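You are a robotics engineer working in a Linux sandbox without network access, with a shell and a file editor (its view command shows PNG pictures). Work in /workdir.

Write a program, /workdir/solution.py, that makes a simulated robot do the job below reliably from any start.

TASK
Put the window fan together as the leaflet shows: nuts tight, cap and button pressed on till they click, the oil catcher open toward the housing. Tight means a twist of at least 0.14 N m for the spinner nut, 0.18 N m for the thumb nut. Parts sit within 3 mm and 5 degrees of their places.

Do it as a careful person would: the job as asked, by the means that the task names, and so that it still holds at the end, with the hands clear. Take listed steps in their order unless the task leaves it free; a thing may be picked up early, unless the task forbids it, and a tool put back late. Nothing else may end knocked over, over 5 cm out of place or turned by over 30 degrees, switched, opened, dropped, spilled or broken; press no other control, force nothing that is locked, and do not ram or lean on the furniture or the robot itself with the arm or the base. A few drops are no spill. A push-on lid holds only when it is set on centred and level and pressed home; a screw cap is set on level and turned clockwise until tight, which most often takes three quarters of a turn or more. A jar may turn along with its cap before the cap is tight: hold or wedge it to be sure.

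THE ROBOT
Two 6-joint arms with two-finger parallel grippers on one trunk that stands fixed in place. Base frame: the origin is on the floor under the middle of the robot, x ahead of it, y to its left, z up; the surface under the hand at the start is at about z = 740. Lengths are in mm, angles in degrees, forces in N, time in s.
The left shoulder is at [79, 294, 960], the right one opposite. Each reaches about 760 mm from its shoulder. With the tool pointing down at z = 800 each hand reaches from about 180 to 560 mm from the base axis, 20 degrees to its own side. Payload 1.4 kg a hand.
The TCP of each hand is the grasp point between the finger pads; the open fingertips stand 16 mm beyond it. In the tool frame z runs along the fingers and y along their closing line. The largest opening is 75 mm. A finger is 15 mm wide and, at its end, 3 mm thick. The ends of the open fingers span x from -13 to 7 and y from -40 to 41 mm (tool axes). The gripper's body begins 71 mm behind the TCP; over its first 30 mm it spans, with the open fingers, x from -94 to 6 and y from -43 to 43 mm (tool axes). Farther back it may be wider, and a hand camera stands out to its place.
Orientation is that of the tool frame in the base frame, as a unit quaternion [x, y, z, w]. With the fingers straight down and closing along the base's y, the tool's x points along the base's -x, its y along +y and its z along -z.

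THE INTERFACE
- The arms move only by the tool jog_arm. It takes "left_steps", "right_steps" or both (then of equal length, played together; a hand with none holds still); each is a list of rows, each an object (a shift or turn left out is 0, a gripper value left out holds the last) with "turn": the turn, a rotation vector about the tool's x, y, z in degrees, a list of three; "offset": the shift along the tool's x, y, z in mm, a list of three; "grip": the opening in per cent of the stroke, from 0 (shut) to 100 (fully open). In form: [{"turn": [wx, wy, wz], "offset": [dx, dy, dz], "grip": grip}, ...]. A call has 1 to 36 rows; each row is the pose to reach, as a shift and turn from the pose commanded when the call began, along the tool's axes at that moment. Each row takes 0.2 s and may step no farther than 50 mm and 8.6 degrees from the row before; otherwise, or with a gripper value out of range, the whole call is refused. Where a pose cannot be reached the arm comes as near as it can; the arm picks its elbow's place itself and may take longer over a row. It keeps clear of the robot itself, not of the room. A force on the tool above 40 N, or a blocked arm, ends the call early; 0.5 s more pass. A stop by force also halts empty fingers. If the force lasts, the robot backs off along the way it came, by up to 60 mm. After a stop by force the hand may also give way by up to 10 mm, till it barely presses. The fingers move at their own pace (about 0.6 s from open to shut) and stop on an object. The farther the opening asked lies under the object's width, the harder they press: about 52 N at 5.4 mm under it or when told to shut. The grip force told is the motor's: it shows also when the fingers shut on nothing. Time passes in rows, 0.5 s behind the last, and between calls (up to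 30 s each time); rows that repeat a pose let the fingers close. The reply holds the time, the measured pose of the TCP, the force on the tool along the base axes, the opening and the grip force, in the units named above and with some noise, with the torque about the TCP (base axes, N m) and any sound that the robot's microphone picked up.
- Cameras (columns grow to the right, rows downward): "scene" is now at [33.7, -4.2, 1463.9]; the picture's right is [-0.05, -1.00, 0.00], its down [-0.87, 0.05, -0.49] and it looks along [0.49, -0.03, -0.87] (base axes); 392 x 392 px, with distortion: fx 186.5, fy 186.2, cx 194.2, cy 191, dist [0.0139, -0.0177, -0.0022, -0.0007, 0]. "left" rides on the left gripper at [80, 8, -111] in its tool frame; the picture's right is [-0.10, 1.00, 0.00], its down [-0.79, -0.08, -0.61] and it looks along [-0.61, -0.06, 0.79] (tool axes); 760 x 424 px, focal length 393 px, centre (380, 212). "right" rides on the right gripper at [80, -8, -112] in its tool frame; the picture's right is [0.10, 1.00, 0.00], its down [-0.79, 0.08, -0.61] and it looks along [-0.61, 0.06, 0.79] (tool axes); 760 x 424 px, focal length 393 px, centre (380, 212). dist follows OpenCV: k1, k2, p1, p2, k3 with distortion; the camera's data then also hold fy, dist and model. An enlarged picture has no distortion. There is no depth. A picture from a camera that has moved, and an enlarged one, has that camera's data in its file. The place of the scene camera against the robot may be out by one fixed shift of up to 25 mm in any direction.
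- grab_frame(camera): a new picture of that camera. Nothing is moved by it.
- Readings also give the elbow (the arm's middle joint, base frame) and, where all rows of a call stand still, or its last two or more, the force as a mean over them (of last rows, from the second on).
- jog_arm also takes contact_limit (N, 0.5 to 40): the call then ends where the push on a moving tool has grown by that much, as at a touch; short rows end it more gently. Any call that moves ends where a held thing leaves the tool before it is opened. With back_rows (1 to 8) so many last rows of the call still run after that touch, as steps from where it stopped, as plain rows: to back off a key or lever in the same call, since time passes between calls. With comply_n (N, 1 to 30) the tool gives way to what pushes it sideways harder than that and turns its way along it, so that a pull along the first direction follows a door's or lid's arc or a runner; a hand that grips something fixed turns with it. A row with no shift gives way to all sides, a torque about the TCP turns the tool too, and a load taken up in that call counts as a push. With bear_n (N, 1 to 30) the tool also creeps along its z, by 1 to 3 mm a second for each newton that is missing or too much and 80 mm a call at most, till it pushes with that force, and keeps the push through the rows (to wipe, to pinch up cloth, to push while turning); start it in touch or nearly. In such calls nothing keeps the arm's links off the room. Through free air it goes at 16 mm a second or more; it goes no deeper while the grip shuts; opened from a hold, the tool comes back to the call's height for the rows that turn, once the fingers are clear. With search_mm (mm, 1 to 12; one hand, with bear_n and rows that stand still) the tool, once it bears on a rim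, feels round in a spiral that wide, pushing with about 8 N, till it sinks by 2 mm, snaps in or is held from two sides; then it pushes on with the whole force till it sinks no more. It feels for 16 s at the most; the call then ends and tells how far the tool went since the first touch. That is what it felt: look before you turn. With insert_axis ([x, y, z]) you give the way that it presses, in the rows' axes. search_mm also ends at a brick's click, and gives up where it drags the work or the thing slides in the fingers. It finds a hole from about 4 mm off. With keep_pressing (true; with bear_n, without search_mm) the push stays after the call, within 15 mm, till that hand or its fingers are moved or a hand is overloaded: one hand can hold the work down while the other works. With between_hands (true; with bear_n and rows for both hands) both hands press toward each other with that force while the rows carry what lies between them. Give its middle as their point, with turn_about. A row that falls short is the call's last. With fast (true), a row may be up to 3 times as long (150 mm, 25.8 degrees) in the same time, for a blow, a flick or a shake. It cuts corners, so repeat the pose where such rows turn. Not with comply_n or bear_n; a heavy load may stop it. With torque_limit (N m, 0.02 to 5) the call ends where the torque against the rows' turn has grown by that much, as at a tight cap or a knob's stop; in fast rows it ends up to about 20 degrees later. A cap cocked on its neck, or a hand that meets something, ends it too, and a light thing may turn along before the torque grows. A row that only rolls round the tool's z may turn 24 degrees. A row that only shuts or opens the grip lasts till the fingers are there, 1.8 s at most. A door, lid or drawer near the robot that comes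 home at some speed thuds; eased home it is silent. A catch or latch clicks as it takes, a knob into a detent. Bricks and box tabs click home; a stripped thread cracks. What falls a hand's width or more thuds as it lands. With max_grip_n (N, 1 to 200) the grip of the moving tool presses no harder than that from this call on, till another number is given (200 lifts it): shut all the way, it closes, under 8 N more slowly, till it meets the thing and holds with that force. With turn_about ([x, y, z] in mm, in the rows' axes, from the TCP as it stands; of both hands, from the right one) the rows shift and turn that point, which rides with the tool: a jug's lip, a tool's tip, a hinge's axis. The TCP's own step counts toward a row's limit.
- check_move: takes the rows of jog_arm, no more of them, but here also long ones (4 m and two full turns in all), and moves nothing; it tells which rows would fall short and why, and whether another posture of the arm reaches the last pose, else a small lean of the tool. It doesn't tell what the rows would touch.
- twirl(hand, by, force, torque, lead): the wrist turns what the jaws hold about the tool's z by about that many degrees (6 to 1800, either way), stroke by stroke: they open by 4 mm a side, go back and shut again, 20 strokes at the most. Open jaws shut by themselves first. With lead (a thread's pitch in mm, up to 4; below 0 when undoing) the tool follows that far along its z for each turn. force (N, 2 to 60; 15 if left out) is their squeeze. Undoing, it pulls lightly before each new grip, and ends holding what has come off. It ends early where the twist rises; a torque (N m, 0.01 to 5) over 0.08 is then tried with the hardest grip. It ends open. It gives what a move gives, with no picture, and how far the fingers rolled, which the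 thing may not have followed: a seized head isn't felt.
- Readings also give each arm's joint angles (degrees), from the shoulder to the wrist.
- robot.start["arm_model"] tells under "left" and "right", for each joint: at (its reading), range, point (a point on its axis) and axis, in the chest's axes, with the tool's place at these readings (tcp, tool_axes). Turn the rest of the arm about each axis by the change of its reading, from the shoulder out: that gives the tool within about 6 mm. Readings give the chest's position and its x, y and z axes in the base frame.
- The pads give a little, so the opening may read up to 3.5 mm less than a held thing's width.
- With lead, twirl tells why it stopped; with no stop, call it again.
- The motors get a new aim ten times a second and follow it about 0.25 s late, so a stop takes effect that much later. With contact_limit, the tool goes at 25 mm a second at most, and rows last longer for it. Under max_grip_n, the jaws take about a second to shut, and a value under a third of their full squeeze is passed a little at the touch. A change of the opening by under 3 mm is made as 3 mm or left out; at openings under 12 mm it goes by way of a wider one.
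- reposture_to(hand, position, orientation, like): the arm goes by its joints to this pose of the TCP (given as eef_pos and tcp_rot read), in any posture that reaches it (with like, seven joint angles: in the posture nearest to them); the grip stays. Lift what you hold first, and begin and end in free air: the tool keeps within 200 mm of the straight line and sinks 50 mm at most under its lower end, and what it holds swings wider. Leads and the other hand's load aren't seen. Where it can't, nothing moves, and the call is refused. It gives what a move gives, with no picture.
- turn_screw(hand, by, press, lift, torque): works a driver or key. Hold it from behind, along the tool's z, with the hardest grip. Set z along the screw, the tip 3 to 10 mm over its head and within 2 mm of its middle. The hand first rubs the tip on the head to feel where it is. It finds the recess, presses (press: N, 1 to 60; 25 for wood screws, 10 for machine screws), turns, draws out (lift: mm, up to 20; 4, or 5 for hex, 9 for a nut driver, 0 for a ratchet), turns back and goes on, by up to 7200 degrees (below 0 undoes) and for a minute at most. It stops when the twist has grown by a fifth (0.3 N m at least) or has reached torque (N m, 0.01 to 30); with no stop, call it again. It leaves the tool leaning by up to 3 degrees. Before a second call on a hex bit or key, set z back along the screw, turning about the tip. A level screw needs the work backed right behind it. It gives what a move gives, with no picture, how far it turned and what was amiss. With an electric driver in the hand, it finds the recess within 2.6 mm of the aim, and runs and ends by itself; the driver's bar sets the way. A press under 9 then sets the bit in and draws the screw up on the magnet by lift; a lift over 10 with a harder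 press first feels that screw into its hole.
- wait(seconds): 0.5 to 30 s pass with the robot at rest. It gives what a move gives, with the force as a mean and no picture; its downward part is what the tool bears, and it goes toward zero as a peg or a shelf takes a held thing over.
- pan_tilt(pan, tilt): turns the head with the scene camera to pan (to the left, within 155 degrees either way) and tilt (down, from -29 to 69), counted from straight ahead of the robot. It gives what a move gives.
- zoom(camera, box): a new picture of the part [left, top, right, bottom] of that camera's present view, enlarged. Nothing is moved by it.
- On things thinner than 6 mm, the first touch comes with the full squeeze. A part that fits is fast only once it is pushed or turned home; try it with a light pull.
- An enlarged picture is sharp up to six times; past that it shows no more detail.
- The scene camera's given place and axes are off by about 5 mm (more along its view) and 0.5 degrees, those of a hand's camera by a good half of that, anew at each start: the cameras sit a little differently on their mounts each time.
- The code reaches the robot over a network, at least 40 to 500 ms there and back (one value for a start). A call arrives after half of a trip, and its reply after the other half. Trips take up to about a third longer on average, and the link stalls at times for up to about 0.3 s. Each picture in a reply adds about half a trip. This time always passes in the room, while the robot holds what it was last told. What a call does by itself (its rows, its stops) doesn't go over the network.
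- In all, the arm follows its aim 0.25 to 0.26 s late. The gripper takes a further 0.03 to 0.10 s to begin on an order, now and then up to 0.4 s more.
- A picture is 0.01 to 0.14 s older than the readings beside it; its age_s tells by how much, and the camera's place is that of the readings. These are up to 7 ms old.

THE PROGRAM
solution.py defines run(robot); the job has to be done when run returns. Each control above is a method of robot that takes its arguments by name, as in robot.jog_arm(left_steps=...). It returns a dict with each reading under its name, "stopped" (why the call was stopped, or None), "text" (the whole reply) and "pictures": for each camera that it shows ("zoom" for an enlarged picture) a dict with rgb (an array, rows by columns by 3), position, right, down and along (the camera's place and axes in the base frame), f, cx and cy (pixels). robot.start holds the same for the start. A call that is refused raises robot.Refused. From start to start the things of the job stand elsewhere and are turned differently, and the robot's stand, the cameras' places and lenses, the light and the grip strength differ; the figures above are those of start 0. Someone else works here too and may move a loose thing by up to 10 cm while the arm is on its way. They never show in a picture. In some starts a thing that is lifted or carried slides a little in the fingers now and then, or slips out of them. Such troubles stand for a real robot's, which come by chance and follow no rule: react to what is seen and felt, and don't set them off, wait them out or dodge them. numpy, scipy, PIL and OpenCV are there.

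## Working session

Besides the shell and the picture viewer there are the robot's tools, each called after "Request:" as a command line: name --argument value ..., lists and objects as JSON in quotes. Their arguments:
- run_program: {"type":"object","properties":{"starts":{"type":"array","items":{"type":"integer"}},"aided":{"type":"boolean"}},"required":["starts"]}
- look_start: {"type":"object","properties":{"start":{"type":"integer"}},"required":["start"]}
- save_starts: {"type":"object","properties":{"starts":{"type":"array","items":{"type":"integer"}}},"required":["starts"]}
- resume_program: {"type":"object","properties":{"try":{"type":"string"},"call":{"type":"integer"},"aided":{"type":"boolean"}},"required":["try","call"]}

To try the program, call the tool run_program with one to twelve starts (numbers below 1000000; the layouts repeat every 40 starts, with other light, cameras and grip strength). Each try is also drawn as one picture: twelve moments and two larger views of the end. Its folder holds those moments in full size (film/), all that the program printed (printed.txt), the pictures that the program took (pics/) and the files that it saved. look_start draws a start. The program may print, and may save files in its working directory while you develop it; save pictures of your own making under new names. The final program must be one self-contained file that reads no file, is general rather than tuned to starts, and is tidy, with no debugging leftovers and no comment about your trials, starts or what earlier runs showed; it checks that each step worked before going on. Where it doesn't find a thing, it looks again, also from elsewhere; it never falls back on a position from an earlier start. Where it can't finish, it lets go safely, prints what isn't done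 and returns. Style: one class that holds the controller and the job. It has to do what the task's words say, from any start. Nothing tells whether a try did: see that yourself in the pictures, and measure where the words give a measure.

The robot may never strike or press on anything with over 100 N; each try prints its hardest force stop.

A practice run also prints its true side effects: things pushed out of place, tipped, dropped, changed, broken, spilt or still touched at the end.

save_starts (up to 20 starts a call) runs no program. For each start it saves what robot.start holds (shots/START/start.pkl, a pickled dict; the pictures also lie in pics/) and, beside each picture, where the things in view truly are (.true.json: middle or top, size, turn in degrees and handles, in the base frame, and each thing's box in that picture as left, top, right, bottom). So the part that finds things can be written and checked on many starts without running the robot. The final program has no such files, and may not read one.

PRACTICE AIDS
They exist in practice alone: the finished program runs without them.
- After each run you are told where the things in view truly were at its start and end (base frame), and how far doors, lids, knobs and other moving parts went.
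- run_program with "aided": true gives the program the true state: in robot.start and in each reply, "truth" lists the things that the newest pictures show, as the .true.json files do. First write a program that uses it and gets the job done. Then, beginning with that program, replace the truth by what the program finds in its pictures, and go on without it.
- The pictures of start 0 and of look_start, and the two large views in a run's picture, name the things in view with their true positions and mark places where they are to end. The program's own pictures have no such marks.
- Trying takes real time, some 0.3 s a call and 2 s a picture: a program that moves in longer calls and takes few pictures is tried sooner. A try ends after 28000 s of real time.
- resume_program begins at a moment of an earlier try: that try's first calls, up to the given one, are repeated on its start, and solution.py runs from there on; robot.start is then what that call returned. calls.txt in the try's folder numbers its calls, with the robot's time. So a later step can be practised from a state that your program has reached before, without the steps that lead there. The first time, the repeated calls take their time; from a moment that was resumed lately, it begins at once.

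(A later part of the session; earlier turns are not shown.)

```bash
cd /workdir && cat src/f_look.py
```

```text
    # ------------------------------------------------------------ looking

    def zoom(self, name, whole, point, radius):
        """An enlarged picture of what lies within `radius` of a point; `whole` tells how that camera sees."""
        half = whole.size / whole.size[1] * np.clip(radius * pixels_per_mm(whole, point), whole.size[1] / 12, whole.size[1] / 2)
        if half[1] > 0.45 * whole.size[1]:
            return self.call("grab_frame", camera=name)["pictures"][name]
        middle = np.clip(project(whole, point), half, whole.size - half)
        return self.call("zoom", camera=name, box=np.r_[middle - half, middle + half].tolist())["pictures"]["zoom"]

    def scene_view(self, point, radius):
        view, whole = new_view(self.zoom("scene", self.overview, point, radius), self.scene), self.overview
        pixels = grid(*(range(5, size - 5, 6) for size in view.size))[None]
        gain = (sample(cv2.blur(view.rgb, (5, 5)), pixels) + 1) / (sample(whole.rgb, (pixels - view.centre) * whole.f / view.f + whole.centre) + 1)
        view.table = whole.table * np.median(gain[0], 0)
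        return view

    def hand_view(self, arm, point=UP, radius=1e4):
        camera = Record(pose=arm.tool @ true_mount(arm.hand, arm.errors))
        return new_view(self.zoom(arm.hand, new_view(self.robot.start["pictures"][arm.hand], camera), point, radius), camera)

    def screens(self, *without):
        """All that may hide an edge."""
        grippers = [Record(shape=gripper_shape(round(arm.held.width if arm.held else arm.opening)), pose=arm.tool) for arm in self.arms]
        return grippers + self.obstacles(*without, *self.fixtures, *self.boards)

    def fan(self, without):
        """The housing and the parts that are on it."""
        return self.obstacles(without, *self.boards, *self.fixtures, *(part for part in self.parts if not part.placed))

    def levels(self, part, point, radius):
        """The heights of the surfaces all round a point."""
        heights = np.arange(TABLE + 130, TABLE - 1, -1.0)
        probes = circle(radius, 0, 12) + point * (1, 1, 0)
        gaps = clearance(shifts((probes[:, None] + heights[:, None] * UP).reshape(-1, 3)), np.zeros((1, 4)), self.boards + self.fan(part))
        return heights[(gaps.reshape(len(probes), -1) < 0.5).argmax(1)]

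    def rests(self, part, point, eye):
        """The poses in which a part may lie where a point is seen from the eye, each with how far it may lean."""
        flat = {level for level in {*self.levels(part, point, part.radius + 30), *self.levels(part, point, 3)}
                if level in self.levels(part, at_height(eye, point, level + part.middle[2]), 5)} or {TABLE}
        for boss in (carry(board.pose, WASHER_REST) for board in self.boards if part.name == "red washer"):
            flat = {boss[2]} if np.linalg.norm(at_height(eye, point, boss[2]) - boss) < 15 else flat
        ground = self.levels(part, point, part.radius + 6)
        downhill = -unit((ground == BOARD_TOP) @ circle(1, 0, 12))
        for lying, lean in rest_turns(part):
            leaning = 0.01 < abs(lying[2, 2]) < 0.999
            if leaning and (TABLE not in ground or unit(lying[:2, 2]) @ downhill[:2] < 0.6):
                continue
            for level in {TABLE} if leaning else flat:
                middle = at_height(eye, point, level - carry(lying, part.body - part.middle)[:, 2].min())
                yield pose(middle) @ lying @ pose(-part.middle), lean

    def locate(self, view, part, rests, reach, tries):
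        """Tries some poses of a part, shifted by up to `reach`, on a view; gives the best guess."""
        screens, moves, guesses = self.screens(part), flat_moves(reach, reach / 6), []
        for T, lean in rests:
            move, score = best_move(view, Record(shape=part.shape, pose=T), moves, reach / 8, screens)
            spread = (reach, reach, 0.01 if part is self.housing else 1.5, lean, lean, 10)
            guesses.append((score, guess(part.shape, move @ T, spread, pose(carry(move @ T, part.middle)))))
        ranked = [option for _, option in sorted(guesses, key=lambda g: -g[0])]
        leans = [round(option.pose[2, 2], 3) for option in ranked]
        guesses = [option for k, option in enumerate(ranked) if k < tries or leans.index(leans[k]) == k]
        for option in guesses:
            fit([view], [option], np.array([5, 3, 2, 1.3, 1.1]) * (1.5 if part.band else 1), screens)
            if not part.band:
                outside = clearance(option.pose[None], np.pad(part.middle + part.face, ((0, 0), (0, 1))), self.fan(part))[0] > -4
                option.match *= outside * min(1.0, option.seen / (0.65 * traced(view, option)[3].sum() + 1))
        guesses.sort(key=lambda g: -max(g.support, 1) * g.match * (1.0 if g.pose[2, 2] > 0.99 else 0.9))
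        if view.size[0] > 400: D("  options", *[f"{angle(g.pose[:3, 2], UP):.0f}/{heading(g.pose[:3, 2]):.0f}:{g.support:.0f},{g.match:.2f}" for g in guesses[:3]], level=2)  #D
        return guesses[0]

    def survey(self):
        """Seeks the housing and the loose parts with the scene camera. What isn't found is left without a pose."""
        wanted = [part for part in self.parts if not part.placed]
        self.park()
        self.overview = new_view(self.call("grab_frame", camera="scene")["pictures"]["scene"], self.scene)
        bare = project(self.overview, grid(range(220, 330, 10), range(-450, 450, 10), (TABLE,)))
        self.overview.table = np.median(sample(self.overview.rgb, bare[None])[0], 0)
        tiles = [self.scene_view(np.r_[xy, BOARD_TOP], 0.272 * carry(inverse(self.scene.pose), np.r_[xy, BOARD_TOP])[2]) for xy in TILES]
        self.chart = table_chart(tiles)
        for part in wanted:
            self.forget(part)
        if self.housing.pose is None or not self.watch_housing():
            self.find_housing(tiles)
        if not self.boards:
            self.calibrate_scene()
            self.chart = table_chart(tiles)
        for part in sorted(wanted, key=lambda p: -p.radius):
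            self.find(part, tiles, self.chart)

    @staticmethod
    def forget(part, doubt=False):
        """Drops a part's pose; with `doubt`, what is seen there is less likely to be taken for the part again."""
        if part.pose is not None:
            part.last, part.pose, part.sure = part.pose @ pose(part.middle), None, False
            part.doubts += [part.last[:3, 3]] * doubt

    def odds(self, part, point):
        """How likely a part is to lie at a point, whatever shows there."""
        ahead, aside, _ = carry(inverse(self.fixtures[-1].pose), point) if self.boards else UP
        stayed = part.last is not None and np.linalg.norm(point - part.last[:3, 3]) < 15
        doubts = sum(np.linalg.norm(point - doubt) < 30 for doubt in part.doubts) + (ahead > 165 or abs(aside) > 480 or point[0] < 200)
        return (1.5 if stayed else 1.0) * 0.3 ** doubts

    def right_way_round(self, part, T):
        """Which side of a square part is its top: the upper one or, if it has toppled off a board, the outer one."""
        if part.last is not None:
            return like(part, T, part.last)
        places = [carry(inverse(board.home), T[:3, 3])[:2] for board in self.boards]
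        outward = min((place - place.clip(-BOARD_HALF, BOARD_HALF) for place in places), key=np.linalg.norm)
        return max((T @ turn(z=a) for a in range(0, 360, 90)), key=lambda option: -option[:3, 1] @ np.r_[unit(outward), 3])

    def find(self, part, tiles, chart):
        """Seeks a part on some views and the chart made of them."""
        taken, best, T = covered(chart, self.obstacles(*self.boards, self.fixtures[0])), 0.0, None
        spots = list(likely_spots(chart, part, taken, 2 if part.band else 4))
        if part.last is not None:
            last = at_height(chart.eye, part.last[:3, 3], CHART_CORNER[2])
            spots = [last, *(spot for spot in spots if np.linalg.norm(spot - last) > 0.4 * min(part.radius, 30))]
        for spot in spots:
            view = max(tiles, key=lambda tile: margin(tile, project(tile, spot)))
            found = self.locate(view, part, self.rests(part, spot, chart.eye), 15 if part.band else part.radius / 2, 3)
            face = carry(found.pose, part.middle + part.face)
            cells = chart_cells(chart, face).clip(0, np.subtract(CHART_SIZE, 1))
            colour = (likeness(hues(view, project(view, face)[None])[0], part.colour) * (1 - 0.7 * taken[tuple(cells.T)])).mean()
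            score = colour * found.match ** 2
            D("  spot", part.name, spot[:2], "match", found.match, "colour", colour, level=2)  #D
            if score > 0.1 and score * self.odds(part, face.mean(0)) > max(best, 0.04):
                best, T = score * self.odds(part, face.mean(0)), found.pose
        part.pose = self.right_way_round(part, T) if best and part.turns == 4 else T
        D("found", part.name, best, WHERE(part), level=2 - (best < 0.2))  #D

    def find_housing(self, tiles):
        """Finds the housing and which way round it stands; at first also how far off the scene camera truly is."""
        self.set_housing(None)
        self.find(self.housing, tiles, self.chart)
        require(self.housing.pose is not None, "the housing isn't to be seen")
        view, housing = self.seek_flat(self.housing, 160, 10)
        sight, options = unit(carry(housing.pose, self.housing.middle) - self.scene.pose[:3, 3]), []
        for yaw, nearer in grid(range(0, 360, 90), (0,) if self.boards else range(-45, 46, 15)):
            option = Record(shape=housing.shape, pose=housing.pose @ turn(z=yaw))
            view.camera = guess(None, pose(nearer * sight) @ self.scene.pose, self.scene.spread)
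            option = guess(housing.shape, best_move(view, option, flat_moves(12, 2), 2)[0] @ option.pose, ON_TABLE)
            fit([view], [option], (6, 4, 3, 2), cameras=[] if self.boards else [view.camera])
            options.append((option, view.camera))
        housing, camera = max(options, key=lambda pair: pair[0].support)
        vars(self.scene).update(vars(camera))
        self.set_housing(housing.pose)

    def views_of(self, arm, target, distances):
        """Tool poses in free air from which a hand's camera looks at a point, and the joint angles for them."""
        mount, bearing, tools = true_mount(arm.hand, arm.errors), heading(target - arm_base(arm.hand)), []
        for yaw, tilt, lean, distance in grid(range(-90, 91, 30), (-20, 0, 20, 35), (-20, 0, 20), distances):
            T = tool_down(bearing + yaw, tilt) @ turn(x=lean)
            tools.append(pose(target - carry(T @ mount, distance * unit((0, -0.2, 1)))) @ T)
        tools = np.array(tools)
        joints, spare = self.reach(arm, tools)
        free = (spare > 14) & (joints[:, 1:3] > (-22, 42)).all(1) & (clearance(tools, gripper_balls(STROKE), self.obstacles(), 40) > 38)
        return tools[free], joints[free]

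    def look_at(self, part, distances):
        """Takes a hand's camera to where it has a free, slanting view of a part's face; gives that arm."""
        middle, options = carry(part.pose, part.middle), []
        for arm in self.arms:
            tools, joints = self.views_of(arm, middle, distances)
            sights = middle - (tools @ true_mount(arm.hand, arm.errors))[:, :3, 3]
            costs = (8 * self.hidden_share(arm, part, tools) + 6 * np.abs(np.abs(unit(sights) @ part.pose[:3, 2]) - 0.75)
                     + np.linalg.norm(sights, axis=1) / 100 + np.abs(joints[:, [0, 4, 5]]).sum(1) / 150 + self.wariness(arm, tools))
            options += [(cost, arm, tool) for cost, tool in zip(costs, tools)]
        require(options, "no hand's camera gets a view of it")
        _, arm, tool = min(options, key=lambda option: option[0])
        D("look", arm.hand, _, self.reach(arm, tool)[0].round())  #D
        self.go_alone(arm, tool, STROKE)
        return arm

    def search(self, part):
        """Seeks a part anew, less sure of its colour; also with the hands' cameras, where it last was and behind the housing."""
        part.colour = part.colour * [[1.0], [1.15]]
        self.survey()
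        places = [self.housing.pose[:3, 3] + (150, aside, 0) for aside in (90, -90)]
        for place in places if part.last is None else [np.r_[part.last[:2, 3], BOARD_TOP], *places]:
            if part.pose is None:
                part.pose = pose(place)
                try:
                    view = self.hand_view(self.look_at(part, (300, 380)))
                finally:
                    part.pose = None
                bare = project(view, self.chart.points[likeness(self.chart.hues, TABLE_COLOUR) > 0.5][::50])
                view.table = np.median(sample(view.rgb, np.r_[bare[margin(view, bare) > 0], [view.centre]][None])[0], 0)
                self.find(part, [view], table_chart([view]))
        if part.pose is None:
            part.doubts.clear()
            raise RuntimeError("it isn't to be seen")

    def inspect(self, arm, part):
        """Looks closely at a lying part with a hand's camera, and a little wider if it doesn't show."""
        middle = carry(part.pose, part.middle)
        sight = unit(middle - (arm.tool @ true_mount(arm.hand, arm.errors))[:3, 3])

        def telling(T):
            """The catcher's open side can't be told from its back at a glancing angle."""
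            return part.turns != 4 or abs(T[:3, 2] @ sight) > 0.45

        for reach in (8, 24):
            view = self.hand_view(arm, middle, reach + (37 if part.name == "fan wheel" else 1.5 * part.radius + 6))
            if part.band:
                found = self.locate(view, part, [(move @ part.pose, 3.0) for move in flat_moves(reach, reach)], reach / 2, 9)
                found = lock_on_bars(view, found, self.screens(part))
            else:
                tipped = [(about(middle, turn(*tilt)) @ part.pose, 10.0) for tilt in circle(18, 0, 6)]
                rests = [rest for rest in (*tipped, *self.rests(part, middle, self.chart.eye)) if telling(rest[0])]
                found = self.locate(view, part, [(part.pose, 3.0 if telling(part.pose) else 0.2), *rests], reach, 60)
            free = guess(part.shape, found.pose, (5, 5, 5, 10, 10, 10), pose(carry(found.pose, part.middle)))
            fit([view], [free], (3, 2, 2, 1.3, 1.1 * (1.5 if part.band else 1)), self.screens(part))
            D("  free", found.support, free.support, free.step.round(1), level=2)  #D
            found = free if free.support > 1.08 * found.support and telling(free.pose) else found
            if part.sure and not part.band:
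                kept = guess(part.shape, part.pose, (4, 4, 1.5, 3, 3, 5), pose(middle))
                fit([view], [kept], (4, 2.5, 2, 1.3, 1.1), self.screens(part))
                found = kept if kept.match > found.match + 0.04 else found
            SHOW(view, [found], "inspect")  #D
            if part.shape.bars is not None and stripiness(view, part.shape, found.pose[None]) < 0.3:
                D("MISS", part.name, found.match)  #D
                continue
            if found.match > (0.82 if found.pose[2, 3] > TABLE + 90 and not part.band else 0.65):  # the guard is full of edges
                if part.turns == 4 and back_to_front(view, found.pose):
                    found.pose = found.pose @ about(part.middle, turn(y=180))
                part.pose, part.sure = like(part, found.pose, part.pose), part.sure or telling(found.pose)
                D("inspect", part.name, found.match, WHERE(part))  #D
                return
            D("MISS", part.name, found.match)  #D
        self.forget(part, doubt=True)
        raise RuntimeError("it isn't where it was")

    @staticmethod
    def held_guesses(arm, tilts=()):
        """The held part as it is thought to sit, and slid or tilted in the fingers. A small one keeps its distance from the camera."""
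        part, frame = arm.held, arm.tool @ pose(PAD_POINT) @ turn(y=-33)
        moves = [*shifts(on_axis(0, -3, -6, -9, 3)), *(frame @ turn(y=tilt) @ inverse(frame) for tilt in tilts)]
        return [guess(part.shape, move @ part.pose, (4, 0.7, 4 if part.band else 0.1, 2, 10, 2), frame) for move in moves]

    def measure_grasp(self, arm):
        """Sees how a part sits in the fingers; tells whether it is still there."""
        part, options = arm.held, self.held_guesses(arm, (0, -12, 12, -26, 26))
        view, screens = self.hand_view(arm, carry(part.pose, part.middle), 1.3 * part.radius + 10), self.screens(part)
        slides = shifts(grid(range(-9, 10), (0,), range(-9, 10) if part.band else (0,)) @ options[0].frame[:3, :3].T)
        for option in options[-5:]:
            option.first = option.pose = best_move(view, option, slides, 0.7, screens)[0] @ option.pose
        found = likeliest(view, options, (4, 2.5, 1.5, 1, 0.7), screens)
        found = guess(part.shape, found.pose, (1, 0.7, 1, 2, 2, 2), found.frame)
        fit([view], [found], (0.6, 0.6), screens)
        SHOW(view, [found], "held")  #D
        D("held", part.name, found.match, to_six(inverse(found.frame) @ found.pose @ inverse(part.pose) @ found.frame), arm.opening)  #D
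        if found.match > 0.5:
            backward = part.turns == 4 and back_to_front(view, found.pose)
            part.pose = found.pose @ about(part.middle, turn(y=180 * backward))
            arm.grasp = inverse(arm.tool) @ part.pose
            require(not backward, "it is held the wrong way round")
        return found.match > 0.5

    def sight_fan(self, arm, part, options):
        """Sees a part and the fan together. Gives the best of some guesses of the part, and its seat as this arm sees it or None."""
        middle, seat = carry(part.pose, part.middle), self.housing.pose @ part.seat
        mouth = carry(seat, part.middle * (part.turns == 4)) + UP * part.engage
        views = [self.hand_view(arm)] + [self.hand_view(arm, (mouth + middle) / 2, part.radius + 24) for _ in range(not part.band)]
        option = likeliest(views[-1], options, (4, 2.5, 1.5, 1), self.screens(part))
        things = [self.housing, *(other for other in self.parts if other.placed and other.turns == 2 and other is not part)]
        screens, fits = self.screens(part, *things), []
        for move in (np.eye(4), best_move(views[0], things[-1], flat_moves(12, 1.5), 1.5, [*screens, option])[0]):
            guesses = [guess(thing.shape, move @ thing.pose, FAN_PLAY, pose(mouth)) for thing in things]
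            fits.append([*guesses, guess(option.shape, option.pose, option.spread, option.frame)])
            fit(views, guesses, (5, 3), [*screens, option])
            fit(views, fits[-1], (2, 1.3, 1), screens)
        *guesses, found = max(fits, key=lambda guesses: sum(g.support for g in guesses) + 15 * (guesses is fits[0]))
        base = guesses[-1 if part.name == "guard cap" else 0]
        for k, view in enumerate(views): SHOW(view, [found, *guesses], f"seat{k}")  #D
        D(" seat", *[x for g, t in zip(guesses, things) for x in (t.name[-5:], g.match, int(g.seen), to_six(pose(-mouth) @ g.pose @ inverse(t.pose) @ pose(mouth))[[0, 1, 2, 5]].round(1))], "part", found.match, to_six(inverse(found.frame) @ found.pose @ inverse(part.pose) @ found.frame).round(1))  #D
        base, thing = max(zip(guesses, things), key=lambda pair: pair[0].match + 0.25 * (pair[0] is base))
        found.hides_fan = base.seen < 25
        if found.hides_fan:
            return found, seat
        return found, base.pose @ inverse(thing.pose) @ seat if base.match > 0.5 else None

    def seat_from_above(self, part):
        """The seat of a large held part as its arm would see it, by what the scene camera shows of both."""
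        self.watch_housing()
        found = self.seek_flat(part, 1.3 * part.radius, 6)[1]
        D(" above", found.match, found.seen, to_six(pose(-part.pose[:3, 3]) @ part.pose @ inverse(found.pose) @ pose(part.pose[:3, 3])).round(1))  #D
        return part.pose @ inverse(found.pose if found.match > 0.6 else part.pose) @ self.housing.pose @ part.seat

    def seek_flat(self, thing, radius, reach):
        """Finds something that lies flat on the table within `reach` of where it is thought to be; gives view and guess."""
        view, screens = self.scene_view(carry(thing.pose, thing.middle), radius + reach), self.screens(thing)
        options = [Record(shape=thing.shape, pose=thing.pose @ turn(z=a)) for a in np.arange(-reach, reach + 1, 5) * 0.3]
        (move, _), option = max(((best_move(view, o, flat_moves(reach, 3), 2.5, screens), o) for o in options), key=lambda m: m[0][1])
        found = guess(thing.shape, move @ option.pose, ON_TABLE)
        fit([view], [found], (7, 5, 3, 2), screens)
        SHOW(view, [found], "flat")  #D
        return view, found

    def board_spots(self):
        """About where the board on either side of the housing lies."""
        wood = likeness(self.chart.hues, BOARD_COLOUR)
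        size = tuple(int(2 * half / CHART_STEP) for half in BOARD_HALF[::-1])
        score = 2 * cv2.blur(wood, size) - 1.2 * cv2.blur(wood, (size[0] + 20, size[1] + 20))
        for side in (1, -1):
            beside = np.abs(self.chart.points[..., 1] - self.housing.pose[1, 3] - 300 * side) < 130
            yield shift(*self.chart.points[beside][score[beside].argmax()][:2], TABLE)

    # ------------------------------------------------------------ calibrating

    def calibrate_scene(self):
        """Corrects the scene camera's height and lean by the housing and the boards, which lie flat on the table."""
        view, housing = self.seek_flat(self.housing, 160, 10)
        shape = add_box(new_shape(6.0), (*-BOARD_HALF, 0), (*BOARD_HALF, BOARD_TOP - TABLE), 1.0)
        views, boards = zip(*(self.seek_flat(Record(shape=shape, pose=T, middle=UP), 175, 45) for T in self.board_spots()))
        fit([view, *views], [housing, *boards], (6, 4, 3, 2), cameras=[self.scene])
        self.housing.pose, self.boards = housing.pose, [Record(shape=shape, pose=board.pose, home=board.pose, middle=UP) for board in boards]
        leaflet = add_solid(new_shape(), corners((BOARD_HALF[0] + 10, -225, 0), (BOARD_HALF[0] + 150, 225, 330)))
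        self.fixtures.append(Record(shape=leaflet, pose=between(boards[0].pose, boards[1].pose, 0.5)))
        D("scene", np.array([b.match for b in boards]), self.scene.step, housing.match, WHERE(self.housing, True))  #D

    def watch_housing(self, reach=10):
        """Finds the housing anew near where it was."""
        found = self.seek_flat(self.housing, 150, reach)[1]
        if found.match > 0.6:
            self.set_housing(found.pose)
        D("watch", found.match, WHERE(self.housing))  #D
        return found.match > 0.6

    def sees_housing(self, arm):
        """Whether a hand's camera shows the housing about where it is thought to be."""
        view, screens = self.hand_view(arm), self.screens(self.housing)
        move = best_move(view, self.housing, flat_moves(12, 2), 2, screens)[0]
        housing = guess(self.housing.shape, move @ self.housing.pose, (5, 5, 5, 1, 1, 1))
        fit([view], [housing], (8, 5, 3, 2), screens)
        D("sees", housing.match, to_six(inverse(self.housing.pose) @ housing.pose).round(1))  #D
        return housing.match > 0.55

    def set_housing(self, T):
        self.housing.pose = T
        for part in self.parts:
            if part.placed:
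                part.pose = None if T is None else T @ part.seat

    def calibrate_mount(self, arm):
        """Finds how the hand's camera sits by the outline of the open fingers."""
        arm.errors[12:] = 0
        view = self.hand_view(arm)
        view.camera = guess(None, view.camera.pose, ERROR_SPREAD[12:], view.camera.pose)
        fingers = guess(gripper_shape(STROKE, solid=False), arm.tool, [0.001] * 6)
        fit([view], [fingers], (9, 6, 4, 2, 1, 1), cameras=[view.camera])
        if fingers.match > 0.6:
            arm.errors[12:] = view.camera.step
        arm.mount = arm.errors[12:].copy(), np.array([0.6, 0.6, 0.6, 0.25, 0.25, 0.25] if fingers.match > 0.6 else ERROR_SPREAD[12:])
        D("mount", arm.hand, view.camera.step, fingers.match)  #D

    def viewpoint(self, arm, used):
        """A tool pose from which the hand's camera sees the housing, in a posture unlike those used; and that posture."""
        for farthest in (310, 380, 450):
            tools, joints = self.views_of(arm, carry(self.housing.pose, UP * HOUSING_TOP), range(240, farthest + 1, 70))
            if len(tools) > 12:
                break
        require(len(tools), "a hand's camera gets no view of the housing")
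        apart = np.linalg.norm((joints[:, None] - (used or [joints.mean(0)])) / (1, 1, 1.5, 1, 0.7, 2), axis=2).min(1)
        choice = apart.argmax() if used else apart.argmin()
        return tools[choice], joints[choice]

    def sight_housing(self, arm):
        """Notes where the hand's camera truly is, by its view of the housing."""
        view, screens = self.hand_view(arm), self.screens(self.housing)[:2]
        eye, span = view.camera.pose, np.linspace(-1, 1, 25) * (12 if len(arm.sightings) < 3 else 4)
        moves = np.array([eye @ turn(*angles) @ inverse(eye) for angles in grid(span, span, span[6:19:3])])
        options = [Record(shape=self.housing.shape, pose=pose(eye[:3, :3] @ offset) @ self.housing.pose)
                   for offset in 1.5 * span[-1] * np.r_[on_axis(0, -1, 1), circle(1, 0, 4)]]
        options = [guess(o.shape, best_move(view, o, moves, span[-1] / 4, screens)[0] @ o.pose, (15, 15, 15, 4, 4, 4)) for o in options]
        housing = likeliest(view, options, (12, 9, 6, 4, 2, 1.5), screens)
        SHOW(view, [housing], "cal")  #D
        D("  sight", arm.hand, arm.links, "match", housing.match, housing.seen, to_six(inverse(self.housing.pose) @ housing.pose), level=2)  #D
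        if housing.match > 0.7:
            frame, noise = pose(housing.pose[:3, 3]), np.linalg.inv(housing.information) + np.diag(SIGHTING_NOISE ** 2)
            arm.sightings.append(Record(bent=arm.links + sag(arm.hand, arm.links), seen=inverse(eye) @ frame,
                                        truly=self.housing.pose @ inverse(housing.pose) @ frame,
                                        weights=np.linalg.inv(np.linalg.cholesky(noise))))
            self.fit_errors(arm)

    def calibrate_arm(self, arm, count):
        """Looks at the housing from one posture after another, till the arm's errors are fitted to `count` sightings."""
        before, used = (self.housing.pose, list(arm.sightings), arm.errors), [sighting.bent for sighting in arm.sightings]
        while len(arm.sightings) < count and len(used) < count + 3:
            tool, joints = self.viewpoint(arm, used)
            used.append(joints)
            self.go_alone(arm, tool, STROKE)
            self.sight_housing(arm)
        self.park()
        if not self.watch_housing() or np.linalg.norm((self.housing.pose - before[0])[:3, 3]) > 3:
            arm.sightings, arm.errors = before[1:]
            raise RuntimeError("the housing isn't where it was")
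        require(len(arm.sightings) >= 4, "a hand's camera doesn't find the housing")

    def fit_errors(self, arm):
        def misses(errors):
            mount, (fitted, spread) = true_mount(arm.hand, errors), arm.mount
            at_start = true_tool(arm.hand, arm.first, errors)[:3, 3] - arm_frames(arm.hand, arm.first)[-1][:3, 3]
            pads = inverse(mount)[:3, 3] - inverse(true_mount(arm.hand, np.r_[errors[:12], fitted]))[:3, 3]
            rows = [s.weights @ to_six(inverse(s.truly) @ true_tool(arm.hand, s.bent, errors) @ mount @ s.seen) for s in arm.sightings]
            rows = [row / (1 + row @ row / 40) ** 0.25 for row in rows]
            return np.concatenate([(errors - USUAL_ERRORS) / ERROR_SPREAD, at_start / 10, 2 * pads / spread[:3],
                                   (errors[15:] - fitted[3:]) / spread[3:], *rows])

        result = least_squares(misses, arm.errors, x_scale=ERROR_SPREAD, method="lm", max_nfev=120)
        arm.errors = result.x
        arm.tool = self.tool_at(arm, arm.links)
        D("  errors", arm.errors, "chi", np.sqrt((result.fun[27:] ** 2).mean()), level=2)  #D
```

```bash
cd /workdir && cat src/e_arm.py src/g_plan.py
```

```text
# ---------------------------------------------------------------- the controller and the job

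PARKED = np.array([60.0, -12.0, 92.0, 82.0, 0.0, 0.0])
ON_TABLE, FAN_PLAY = (30, 30, 0.01, 0.01, 0.01, 5), (1.2, 1.2, 1.2, 0.2, 0.2, 0.6)
NO_LOAD, BEARING = np.zeros(6), np.array([0, 0, -1.5, 0, 0, 0])
FULL_LEAD = FRICTION_LAG + BACKLASH
HOVER = 35
SEATED = 3.5
ATTEMPTS = 6
TIGHTER = 0.25
SIGHTING_NOISE = np.array([0.6, 0.6, 0.5, 0.1, 0.1, 0.12])


def require(condition, trouble):
    if not condition:
        raise RuntimeError(trouble)


def push(force, twist=0.0):
    """A load: a force (N) and a torque about the upright (N m)."""
    return np.r_[force, twist * UP]


class FanAssembly:
    """Finds the parts, calibrates the arms on the housing and puts the fan together."""

    def __init__(self, robot):
        self.robot = robot
        self.arms = [Record(hand=hand, errors=USUAL_ERRORS.copy(), sightings=[], links=np.zeros(6), lead=np.zeros(6),
                            bias=np.zeros(6), strain=np.zeros(6), mishaps=[], aim_known=True, held=None, grasp=None) for hand in SIDE]
        self.clicks, self.fan_lost = 0, False
        self.read(robot.start)
        for arm in self.arms:
            arm.aim, arm.planned, arm.first = arm.reading, arm.links, arm.links
        self.housing, self.parts, self.boards = fan_housing(), fan_parts(), []
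        trunk = add_solid(new_shape(), np.concatenate([corners((-200, -430, 700), (x, 430, z)) for x, z in ((180, 870), (168, 888))]))
        self.fixtures = [Record(pose=np.eye(4), shape=add_solid(trunk, corners((-200, -60, 875), (60, 60, 1500))))]
        self.scene = self.overview = self.chart = None
        self.head_turns = itertools.cycle(((0, 60), (0, 50), (15, 60), (-15, 60), (0, 68)))

    # ------------------------------------------------------------ talking to the robot

    def call(self, control, **arguments):
        reply = getattr(self.robot, control)(**arguments)
        self.read(reply)
        return reply

    def read(self, reply):
        self.clicks += bool(re.search(r"heard:.*(snap|click)", reply["text"]))
        for arm in self.arms:
            if arm.hand + "_eef_pos" in reply:
                arm.reading = pose(reply[arm.hand + "_eef_pos"], Rotation.from_quat(reply[arm.hand + "_tcp_rot"]).as_matrix())
                arm.joints = arm_joints(arm.hand, arm.reading)[0]
                arm.links = np.clip(arm.links, arm.joints - BACKLASH, arm.joints + BACKLASH)
                arm.opening, arm.posture = reply[arm.hand + "_grip_width"], list(reply[arm.hand + "_joint angles"])
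                arm.tool, arm.twist = self.tool_at(arm, arm.links), reply[arm.hand + "_wrist_torque"][2]
                if arm.held:
                    arm.held.pose = arm.tool @ arm.grasp

    # ------------------------------------------------------------ moving

    @staticmethod
    def tool_at(arm, links):
        return true_tool(arm.hand, links + sag(arm.hand, links), arm.errors)

    @staticmethod
    def reach(arm, tools):
        """The joint angles for true tool poses, sag aside, and how many degrees they keep from their limits."""
        joints, spare = arm_joints(arm.hand, inverse(base_error(arm.hand, arm.errors)) @ tools)
        joints = joints - arm.errors[:6]
        return joints, np.minimum(spare + 3, np.minimum(joints - JOINT_LOW, JOINT_HIGH - joints).min(-1))

    def links_for(self, arm, tool, elbow=38):
        """The links' angles for a tool pose. A stretched arm sways, so the elbow stays bent and the tool leans out a little more."""
        joints = self.reach(arm, tool)[0]
        links = joints - sag(arm.hand, joints)
        if links[2] < elbow:
            links += (elbow - links[2]) * np.array([0, -0.5, 1, -0.5, 0, 0])
            miss = carry(tool, PAD_POINT) - carry(self.tool_at(arm, links), PAD_POINT)
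            rates = np.radians(1000 * self.levers(arm, links)[[0, 1, 3], :3])
            links[[0, 1, 3]] += np.linalg.lstsq(rates.T, miss * 20 / max(20, np.linalg.norm(miss)), rcond=0.05)[0]
        return np.clip(links, JOINT_LOW + 1 - arm.errors[:6].clip(max=0), JOINT_HIGH - 1 - arm.errors[:6].clip(0))

    def rest(self, arm):
        """Has the arm aim at where it stands: after a stop, the pose that it was last told isn't known."""
        arm.aim, arm.planned = arm.reading, arm.links
        arm.lead, arm.bias, arm.strain = np.zeros((3, 6))
        try:
            self.call("reposture_to", hand=arm.hand, position=arm.aim[:3, 3].tolist(), like=arm.posture,
                      orientation=Rotation.from_matrix(arm.aim[:3, :3]).as_quat().tolist())
            arm.aim_known = True
        except self.robot.Refused:
            arm.aim_known = False

    def drive(self, arm, commands, opening=None, **options):
        """Commands one set of joint angles after another; tells whether they were played without a stop by twist."""
        poses, stride = [arm.aim], 2 if "fast" in options else 1
        for joints in commands:
            last, T = poses[-1], arm_frames(arm.hand, np.clip(joints, JOINT_LOW + (0, 0, 11, 0, 0, 0), JOINT_HIGH))[-1]
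            step = to_six(inverse(last) @ T)
            count = 1 + int(max(np.linalg.norm(step[:3]) / 45, np.linalg.norm(step[3:]) / 6.5) / stride)
            poses += [between(last, T, (k + 1) / count) for k in range(count)]
        for batch in np.array_split(poses[1:], 1 + (len(poses) - 2) * stride // 24):
            steps = [to_six(inverse(arm.aim) @ T) for T in batch]
            rows = [{"offset": step[:3].tolist(), "turn": step[3:].tolist()} for step in steps]
            if opening is not None:
                rows[0]["grip"] = float(np.clip(100 * opening / STROKE, 0, 100))
            reply = self.call("jog_arm", **{arm.hand + "_steps": rows}, **options)
            arm.aim = arm.aim @ from_six(steps[-1])
            if "robot's body" in reply["text"]:
                self.fixtures[0].pose = shift(6, 0, 4) @ self.fixtures[0].pose
            if reply["stopped"] or "out of reach" in reply["text"]:
                for each in self.arms:
                    self.rest(each)
                require("torque_limit" in options and reply["stopped"], "the arm was stopped on its way")
                return False
        if not arm.aim_known:
            self.rest(arm)
        return True

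    @staticmethod
    def levers(arm, links):
        frames = arm_frames(arm.hand, links + arm.errors[:6])
        return jacobian(frames, carry(frames[-1], PAD_POINT))

    def strains(self, arm, links):
        """Turns a load that the fingertips put on something into how far the joints' aims must run ahead."""
        return SERVO_GIVE[:, None] * self.levers(arm, links)

    def follow(self, arm, path, load=NO_LOAD, opening=None, **options):
        """Leads the links along a path, ahead of their friction, and ends up putting a load on what the tool touches."""
        strain, commands = self.strains(arm, path[-1]) @ (load + push(UP * (arm.held.weight if arm.held else 0))), []
        for links, part in zip(path, np.linspace(0, 1, len(path) + 1)[1:]):
            arm.lead = np.clip(arm.lead + 5 * (links - arm.planned), -FULL_LEAD, FULL_LEAD)
            arm.planned = links
            commands.append(links + arm.lead + arm.bias + arm.strain + part * (strain - arm.strain))
        moved = np.ptp([arm.links, *path], axis=0) > 0.8
        arm.links, arm.strain = np.where(moved, path[-1] - 30 * arm.lead, arm.links), strain
        return self.drive(arm, commands + commands[-1:], opening, **options)

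    def move(self, arm, goal, load=NO_LOAD, pace=8.0, opening=None):
        """Takes the tool along a straight line, by `pace` mm a row."""
        start = self.tool_at(arm, arm.planned)
        step = to_six(inverse(start) @ goal)
        count = 2 + int(max(np.linalg.norm(step[:3]) / pace, np.linalg.norm(step[3:]) / 5.5))
        self.follow(arm, [self.links_for(arm, between(start, goal, (k + 1) / count)) for k in range(count)], load, opening)

    def trim(self, arm):
        """Shifts the aims of the joints against what they fell short by, for the tool's further way down."""
        miss = arm.planned - arm.links
        idle = np.abs(self.links_for(arm, shift(z=-4) @ arm.tool) - arm.links) < np.abs(miss)
        turn_back = idle & (miss * arm.lead < 0) & (np.abs(miss) > 0.12)
        arm.lead = np.where(turn_back, np.sign(miss) * FULL_LEAD, arm.lead)
        arm.bias = (arm.bias + 0.6 * miss * ~turn_back).clip(-3, 3)

    def settle(self, arm, goal, across, upright, points=PAD_POINT):
        """Takes the tool to a pose in free air, till some points that ride on it are no farther off than so many mm."""
        for _ in range(5):
            miss = carry(arm.tool, points) - carry(goal, points)
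            if np.linalg.norm(miss / (across, across, upright), axis=-1).max() < 1:
                return
            self.move(arm, goal, pace=5)
            self.trim(arm)
            D("  settle", (carry(arm.tool, PAD_POINT) - carry(goal, PAD_POINT)).round(1), arm.planned - arm.links, level=2)  #D
        require(np.linalg.norm(carry(arm.tool, PAD_POINT) - carry(goal, PAD_POINT)) < upright + 6, "the hand doesn't get to its place")

    def grip(self, arm, opening, squeeze=200):
        self.drive(arm, [arm.planned + arm.lead + arm.bias + arm.strain] * 3, opening, max_grip_n=squeeze)

    def obstacles(self, *without):
        things = [self.housing, *self.boards, *self.parts, *self.fixtures]
        return [thing for thing in things if thing.pose is not None and not any(thing is other for other in without)]

    @staticmethod
    def balls(arm):
        if not arm.held:
            return gripper_balls(arm.opening)
        points = carry(arm.grasp, arm.held.body[::1 + len(arm.held.body) // 160 | 1])
        return np.r_[gripper_balls(arm.opening), np.c_[points, np.ones(len(points))]]

    def ways_up(self, arm, tool):
        """Ever higher ways off a tool pose, each as the links' angles at its corners; far out, they also draw the arm in."""
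        inward = (arm_base(arm.hand) - tool[:3, 3]) * (1, 1, 0)
        pull = unit(inward) * np.clip(np.linalg.norm(inward) - 400, 0, 130)
        for offsets in ([], [30 * UP], [70 * UP], [40 * UP, 80 * UP + pull], [120 * UP], [70 * UP, 120 * UP + pull], [90 * UP, 180 * UP + pull]):
            yield [self.links_for(arm, pose(offset) @ tool, 38 if offset[2] < 75 else 45) for offset in offsets]

    def route(self, arm, goal):
        """A path to a far pose that rises at either end as much as the things on the way ask for."""
        start, things, balls = self.tool_at(arm, arm.planned), self.obstacles(arm.held), self.balls(arm)
        gaps = clearance(np.array([start, goal]), balls, things, 30) - 3
        ups, downs, best = list(self.ways_up(arm, start)), list(self.ways_up(arm, goal)), (-np.inf, None)
        for up, down in sorted(itertools.product(range(len(ups)), repeat=2), key=sum):
            stops = [arm.planned, *ups[up], *downs[down][::-1], self.links_for(arm, goal)]
            path = np.concatenate([np.linspace(p, q, 2 + int(np.abs((q - p) / (2.5, 2.5, 3, 4, 4, 5)).max()))[1:]
                                   for p, q in zip(stops, stops[1:])])
            bend = sag(arm.hand, path.mean(0))
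            tools = np.array([true_tool(arm.hand, links + bend, arm.errors) for links in path])
            apart = np.linalg.norm(tools[:, None, :2, 3] - (start[:2, 3], goal[:2, 3]), axis=2)
            spare = (clearance(tools, balls, things, 26) - (gaps + 0.3 * apart).min(1).clip(max=25)).min()
            if spare > best[0] + 1:
                best = spare, path
            if spare > -1:
                break
        if best[0] < -2: D("TIGHT travel", best[0], gaps)  #D
        return best[1]

    def travel(self, arm, goal, opening=None):
        """Takes the tool to a far pose; the fingers move halfway, where they are clear of all things."""
        arm.bias, path = np.zeros(6), self.route(arm, goal)
        if opening is not None and abs(opening - arm.opening) > 3 and len(path) > 1:
            self.follow(arm, path[:len(path) // 2])
            path = path[len(path) // 2:]
        self.follow(arm, path, opening=opening)
        if path[-5:, 2].min() < 43:
            self.call("wait", seconds=1.5)

    def park(self, *arms):
        for arm in arms or self.arms:
            parked = PARKED * (SIDE[arm.hand], 1, 1, 1, 1, 1)
            if np.abs(arm.planned - parked).max() > 3:
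                self.travel(arm, self.tool_at(arm, parked))

    def go_alone(self, arm, goal, opening):
        """Takes the other arm out of the way, and this one to a far pose."""
        self.park(*(other for other in self.arms if other is not arm))
        self.travel(arm, goal, opening)

    # ------------------------------------------------------------ choosing grasps

    def awkwardness(self, arm, tools, opening, things, rise):
        """A cost for each tool pose, reached from `rise` above: it grows with lean, and near joint limits and things."""
        shape, tools = tools.shape[:-2], tools.reshape(-1, 4, 4)
        cost = np.full(len(tools), np.inf)
        keep = np.flatnonzero((tools[:, 2, 2] < -0.45) & (np.abs(tools[:, 2, 1]) < 0.55))
        low = tools[keep]
        high = shifts(rise * way_off(low)) @ low
        joints, spare = self.reach(arm, low)
        spare, across = np.minimum(spare, self.reach(arm, high)[1]), (-SIDE[arm.hand] * joints[:, 0] - 45).clip(0)
        keep, low, high, spare, across = (a[spare > 6] for a in (keep, low, high, spare, across))
        gap = clearance(low, gripper_balls(opening), things, 5.0)
        keep, low, high, spare, across, gap = (a[gap > 0.8] for a in (keep, low, high, spare, across, gap))
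        gap = np.minimum(gap, clearance(high, gripper_balls(opening), self.fixtures, 5.0)).clip(0.01)
        lean = np.degrees(np.arccos(-low[:, 2, 2].clip(-1, 1)))
        cost[keep] = (lean / 30) ** 2 + lean / 60 + 8 * np.abs(low[:, 2, 1]) + 12 / spare + 3 / gap + across / 20
        return (cost + self.wariness(arm, tools)).reshape(shape)

    @staticmethod
    def wariness(arm, tools):
        """A cost for tool poses like those in which the present step has met with trouble."""
        return sum(1.5 * np.exp(-(((tools - mishap) / (0.5, 0.5, 0.5, 80)) ** 2).sum((1, 2))) for mishap in arm.mishaps)

    def hidden_share(self, arm, part, tools):
        """How much of a lying part other things hide from a hand's camera, for some tool poses."""
        eyes = (tools @ true_mount(arm.hand, arm.errors))[:, :3, 3]
        frames = [(thing.shape, inverse(thing.pose)) for thing in self.obstacles(part, *self.boards, *self.fixtures)]
        return np.mean([np.any([hidden(shape, carry(T, point), carry(T, eyes)) for shape, T in frames], 0)
                        for point in carry(part.pose, part.middle) + circle(part.radius, 0, 6)], 0)

    def station(self, part, T, seated=False):
        """For a pose of a part: what each way of holding it costs there, by arm, and the tool pose that does so."""
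        tools, things = T @ grasps_of(part), [*self.obstacles(part), Record(shape=part.shape, pose=T)]
        opening, rise = (part.width + 8, part.engage + 22) if seated else (part.width + 12, HOVER)
        # A loose part may fall the last bit onto its seat, and beside a thin one the fingers may brush the ground.
        slack = shift(z=5 if seated and not part.fastening else 1.5 * (part.middle[2] < 3))
        cost = np.array([self.awkwardness(arm, slack @ tools, opening, things, rise) for arm in self.arms])
        cost += 0.12 * (part.grips[:, 2] - part.grips[:, 2].min())[:, None, None, None]
        if T is part.pose and not part.band:
            for arm, costs in zip(self.arms, cost):
                costs[np.isfinite(costs)] += 8 * self.hidden_share(arm, part, shift(z=HOVER) @ tools[np.isfinite(costs)])
        if seated and isinstance(part.fastening, float):
            cost = np.mean([np.roll(cost, k, 3) for k in range(7)], 0)
        best = cost.argmin(3)[:, :, :, None]
        return Record(cost=np.take_along_axis(cost, best, 3) * (2 if seated and part.fastening else 1), seated=seated,
                      tools=np.take_along_axis(tools[None], best[..., None, None], 3))

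    def free_spots(self, part):
        """Where a part may be put down: one place near it and one that both arms reach."""
        spots, size = [], np.linalg.norm(part.body[:, :2], axis=1).max()
        bare = cv2.blur(np.maximum(*(likeness(self.chart.hues, colour) for colour in (TABLE_COLOUR, BOARD_COLOUR))), (41, 41))
        points = grid(range(230, 520, 30), range(-480, 481, 30), (BOARD_TOP + 6,))
        rim = np.r_[circle(size, 0), circle(size / 2, 0, 12), circle(0, 0, 1)]
        room = clearance(shifts(points + 100 * UP), np.c_[rim, np.zeros(len(rim))],
                         [Record(shape=t.shape, pose=shift(z=100) @ t.pose) for t in self.obstacles(part, *self.boards)], 70)
        for point, free in zip(points[room > 20], room[room > 20]):
            inside = max((BOARD_HALF - np.abs(carry(inverse(board.pose), point)[:2])).min() for board in self.boards)
            if inside > 45 or inside < -part.radius - 25 and bare[tuple(chart_cells(self.chart, point))] > 0.3:
                spots.append((np.r_[point[:2], BOARD_TOP if inside > 0 else TABLE], 70 - min(free, 1.5 * abs(inside))))
        def stretch(spot):
            return [max(0, abs(np.linalg.norm((spot - arm_base(hand))[:2]) - 330) - 50) for hand in SIDE]
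        for trouble in (lambda spot: min(stretch(spot)) + 0.2 * np.linalg.norm(spot - part.pose[:3, 3]), lambda spot: max(stretch(spot))):
            if spots:
                yield min(spots, key=lambda s: trouble(s[0]) + 2 * s[1])[0]

    def plan(self, part):
        """The next carry of a part: to its seat or, to take it anew, to a free spot. Gives the arm and both tool poses."""
        start, goal = self.station(part, part.pose), self.station(part, self.housing.pose @ part.seat, True)
        due = part is next(other for other in self.parts if not other.done)
        best, stations = ((start.cost + goal.cost).min() if due else np.inf, goal), []
        yaws = np.array([turn(z=a) for a in range(0, 360, 45)])
        flat, on_side = yaws[:{2: 4, 4: 8}.get(part.turns, 1)], [] if part.band else yaws @ turn(x=-90)
        first, second = (on_side, flat @ turn(x=180 * (part.pose[2, 2] < 0))) if part.turns == 4 else (flat, on_side)
        for lyings, good in ((first, 11), (second, 40)):
            if best[0] < good:
                break
            for spot, lying in itertools.product(self.free_spots(part), lyings):
                middle = spot - UP * carry(lying, part.body - part.middle)[:, 2].min()
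                stations.append(self.station(part, pose(middle) @ lying @ pose(-part.middle)))
            drops = [self.leaning(station) for station in stations] if not part.band else stations
            rest = np.array([(station.cost + goal.cost).min() for station in stations])
            rest = [min(own, *((station.cost + drop.cost).min() + other for drop, other in zip(drops, rest)))
                    for station, own in zip(stations, rest)]
            best = min([best, *(((start.cost + drop.cost).min() + own, drop) for drop, own in zip(drops, rest))], key=lambda b: b[0])
        D("plan", part.name, best[0], "direct", (start.cost + goal.cost).min(), "pick", start.cost.min(), "place", goal.cost.min(), best[1].seated)  #D
        if not np.isfinite(best[0]):
            self.forget(part, doubt=True)
            raise RuntimeError("no hand can take it as it lies")
        way = np.unravel_index((start.cost + best[1].cost).argmin(), start.cost.shape)
        D("  way", self.arms[way[0]].hand, part.grips[way[1]], way[2] * 5 - 180, self.reach(self.arms[way[0]], start.tools[way])[0].round(), self.reach(self.arms[way[0]], best[1].tools[way])[0].round())  #D
        return Record(arm=self.arms[way[0]], grasp=inverse(part.pose) @ start.tools[way], end=best[1].tools[way], seated=best[1].seated)

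    @staticmethod
    def leaning(station):
        """The same station for a small part that may be let go leaning a little, and settles by itself."""
        costs = np.array([np.roll(station.cost, k, 2) + abs(k) for k in range(-2, 3)])
        tools, best = np.array([np.roll(station.tools, k, 2) for k in range(-2, 3)]), costs.argmin(0)[None]
        return Record(cost=costs.min(0), tools=np.take_along_axis(tools, best[..., None, None], 0)[0], seated=False)

    def stroke_for(self, part):
        """The arm and the tool poses, 10 degrees apart, for a long clockwise stroke round a nut that is nearly home."""
        tools, best = (self.housing.pose @ part.seat @ grasps_of(part))[-1, 36:46, ::-1, 0], (-np.inf, None, None)
        for arm in self.arms:
            costs = self.awkwardness(arm, tools, part.width + 9, self.obstacles(part), 25)
            for ring, cost in zip(tools.reshape(-1, 36, 4, 4), costs.reshape(-1, 36)):
                for first, count in itertools.product(np.flatnonzero(np.isfinite(cost)), range(5, 23)):
                    run = np.arange(first, first + count) % 36
                    merit = -40 / count - cost[run].max()
                    if merit > best[0]:
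                        best = merit, arm, ring[run]
        require(best[1], "no hand can turn it")
        return best[1:]
```

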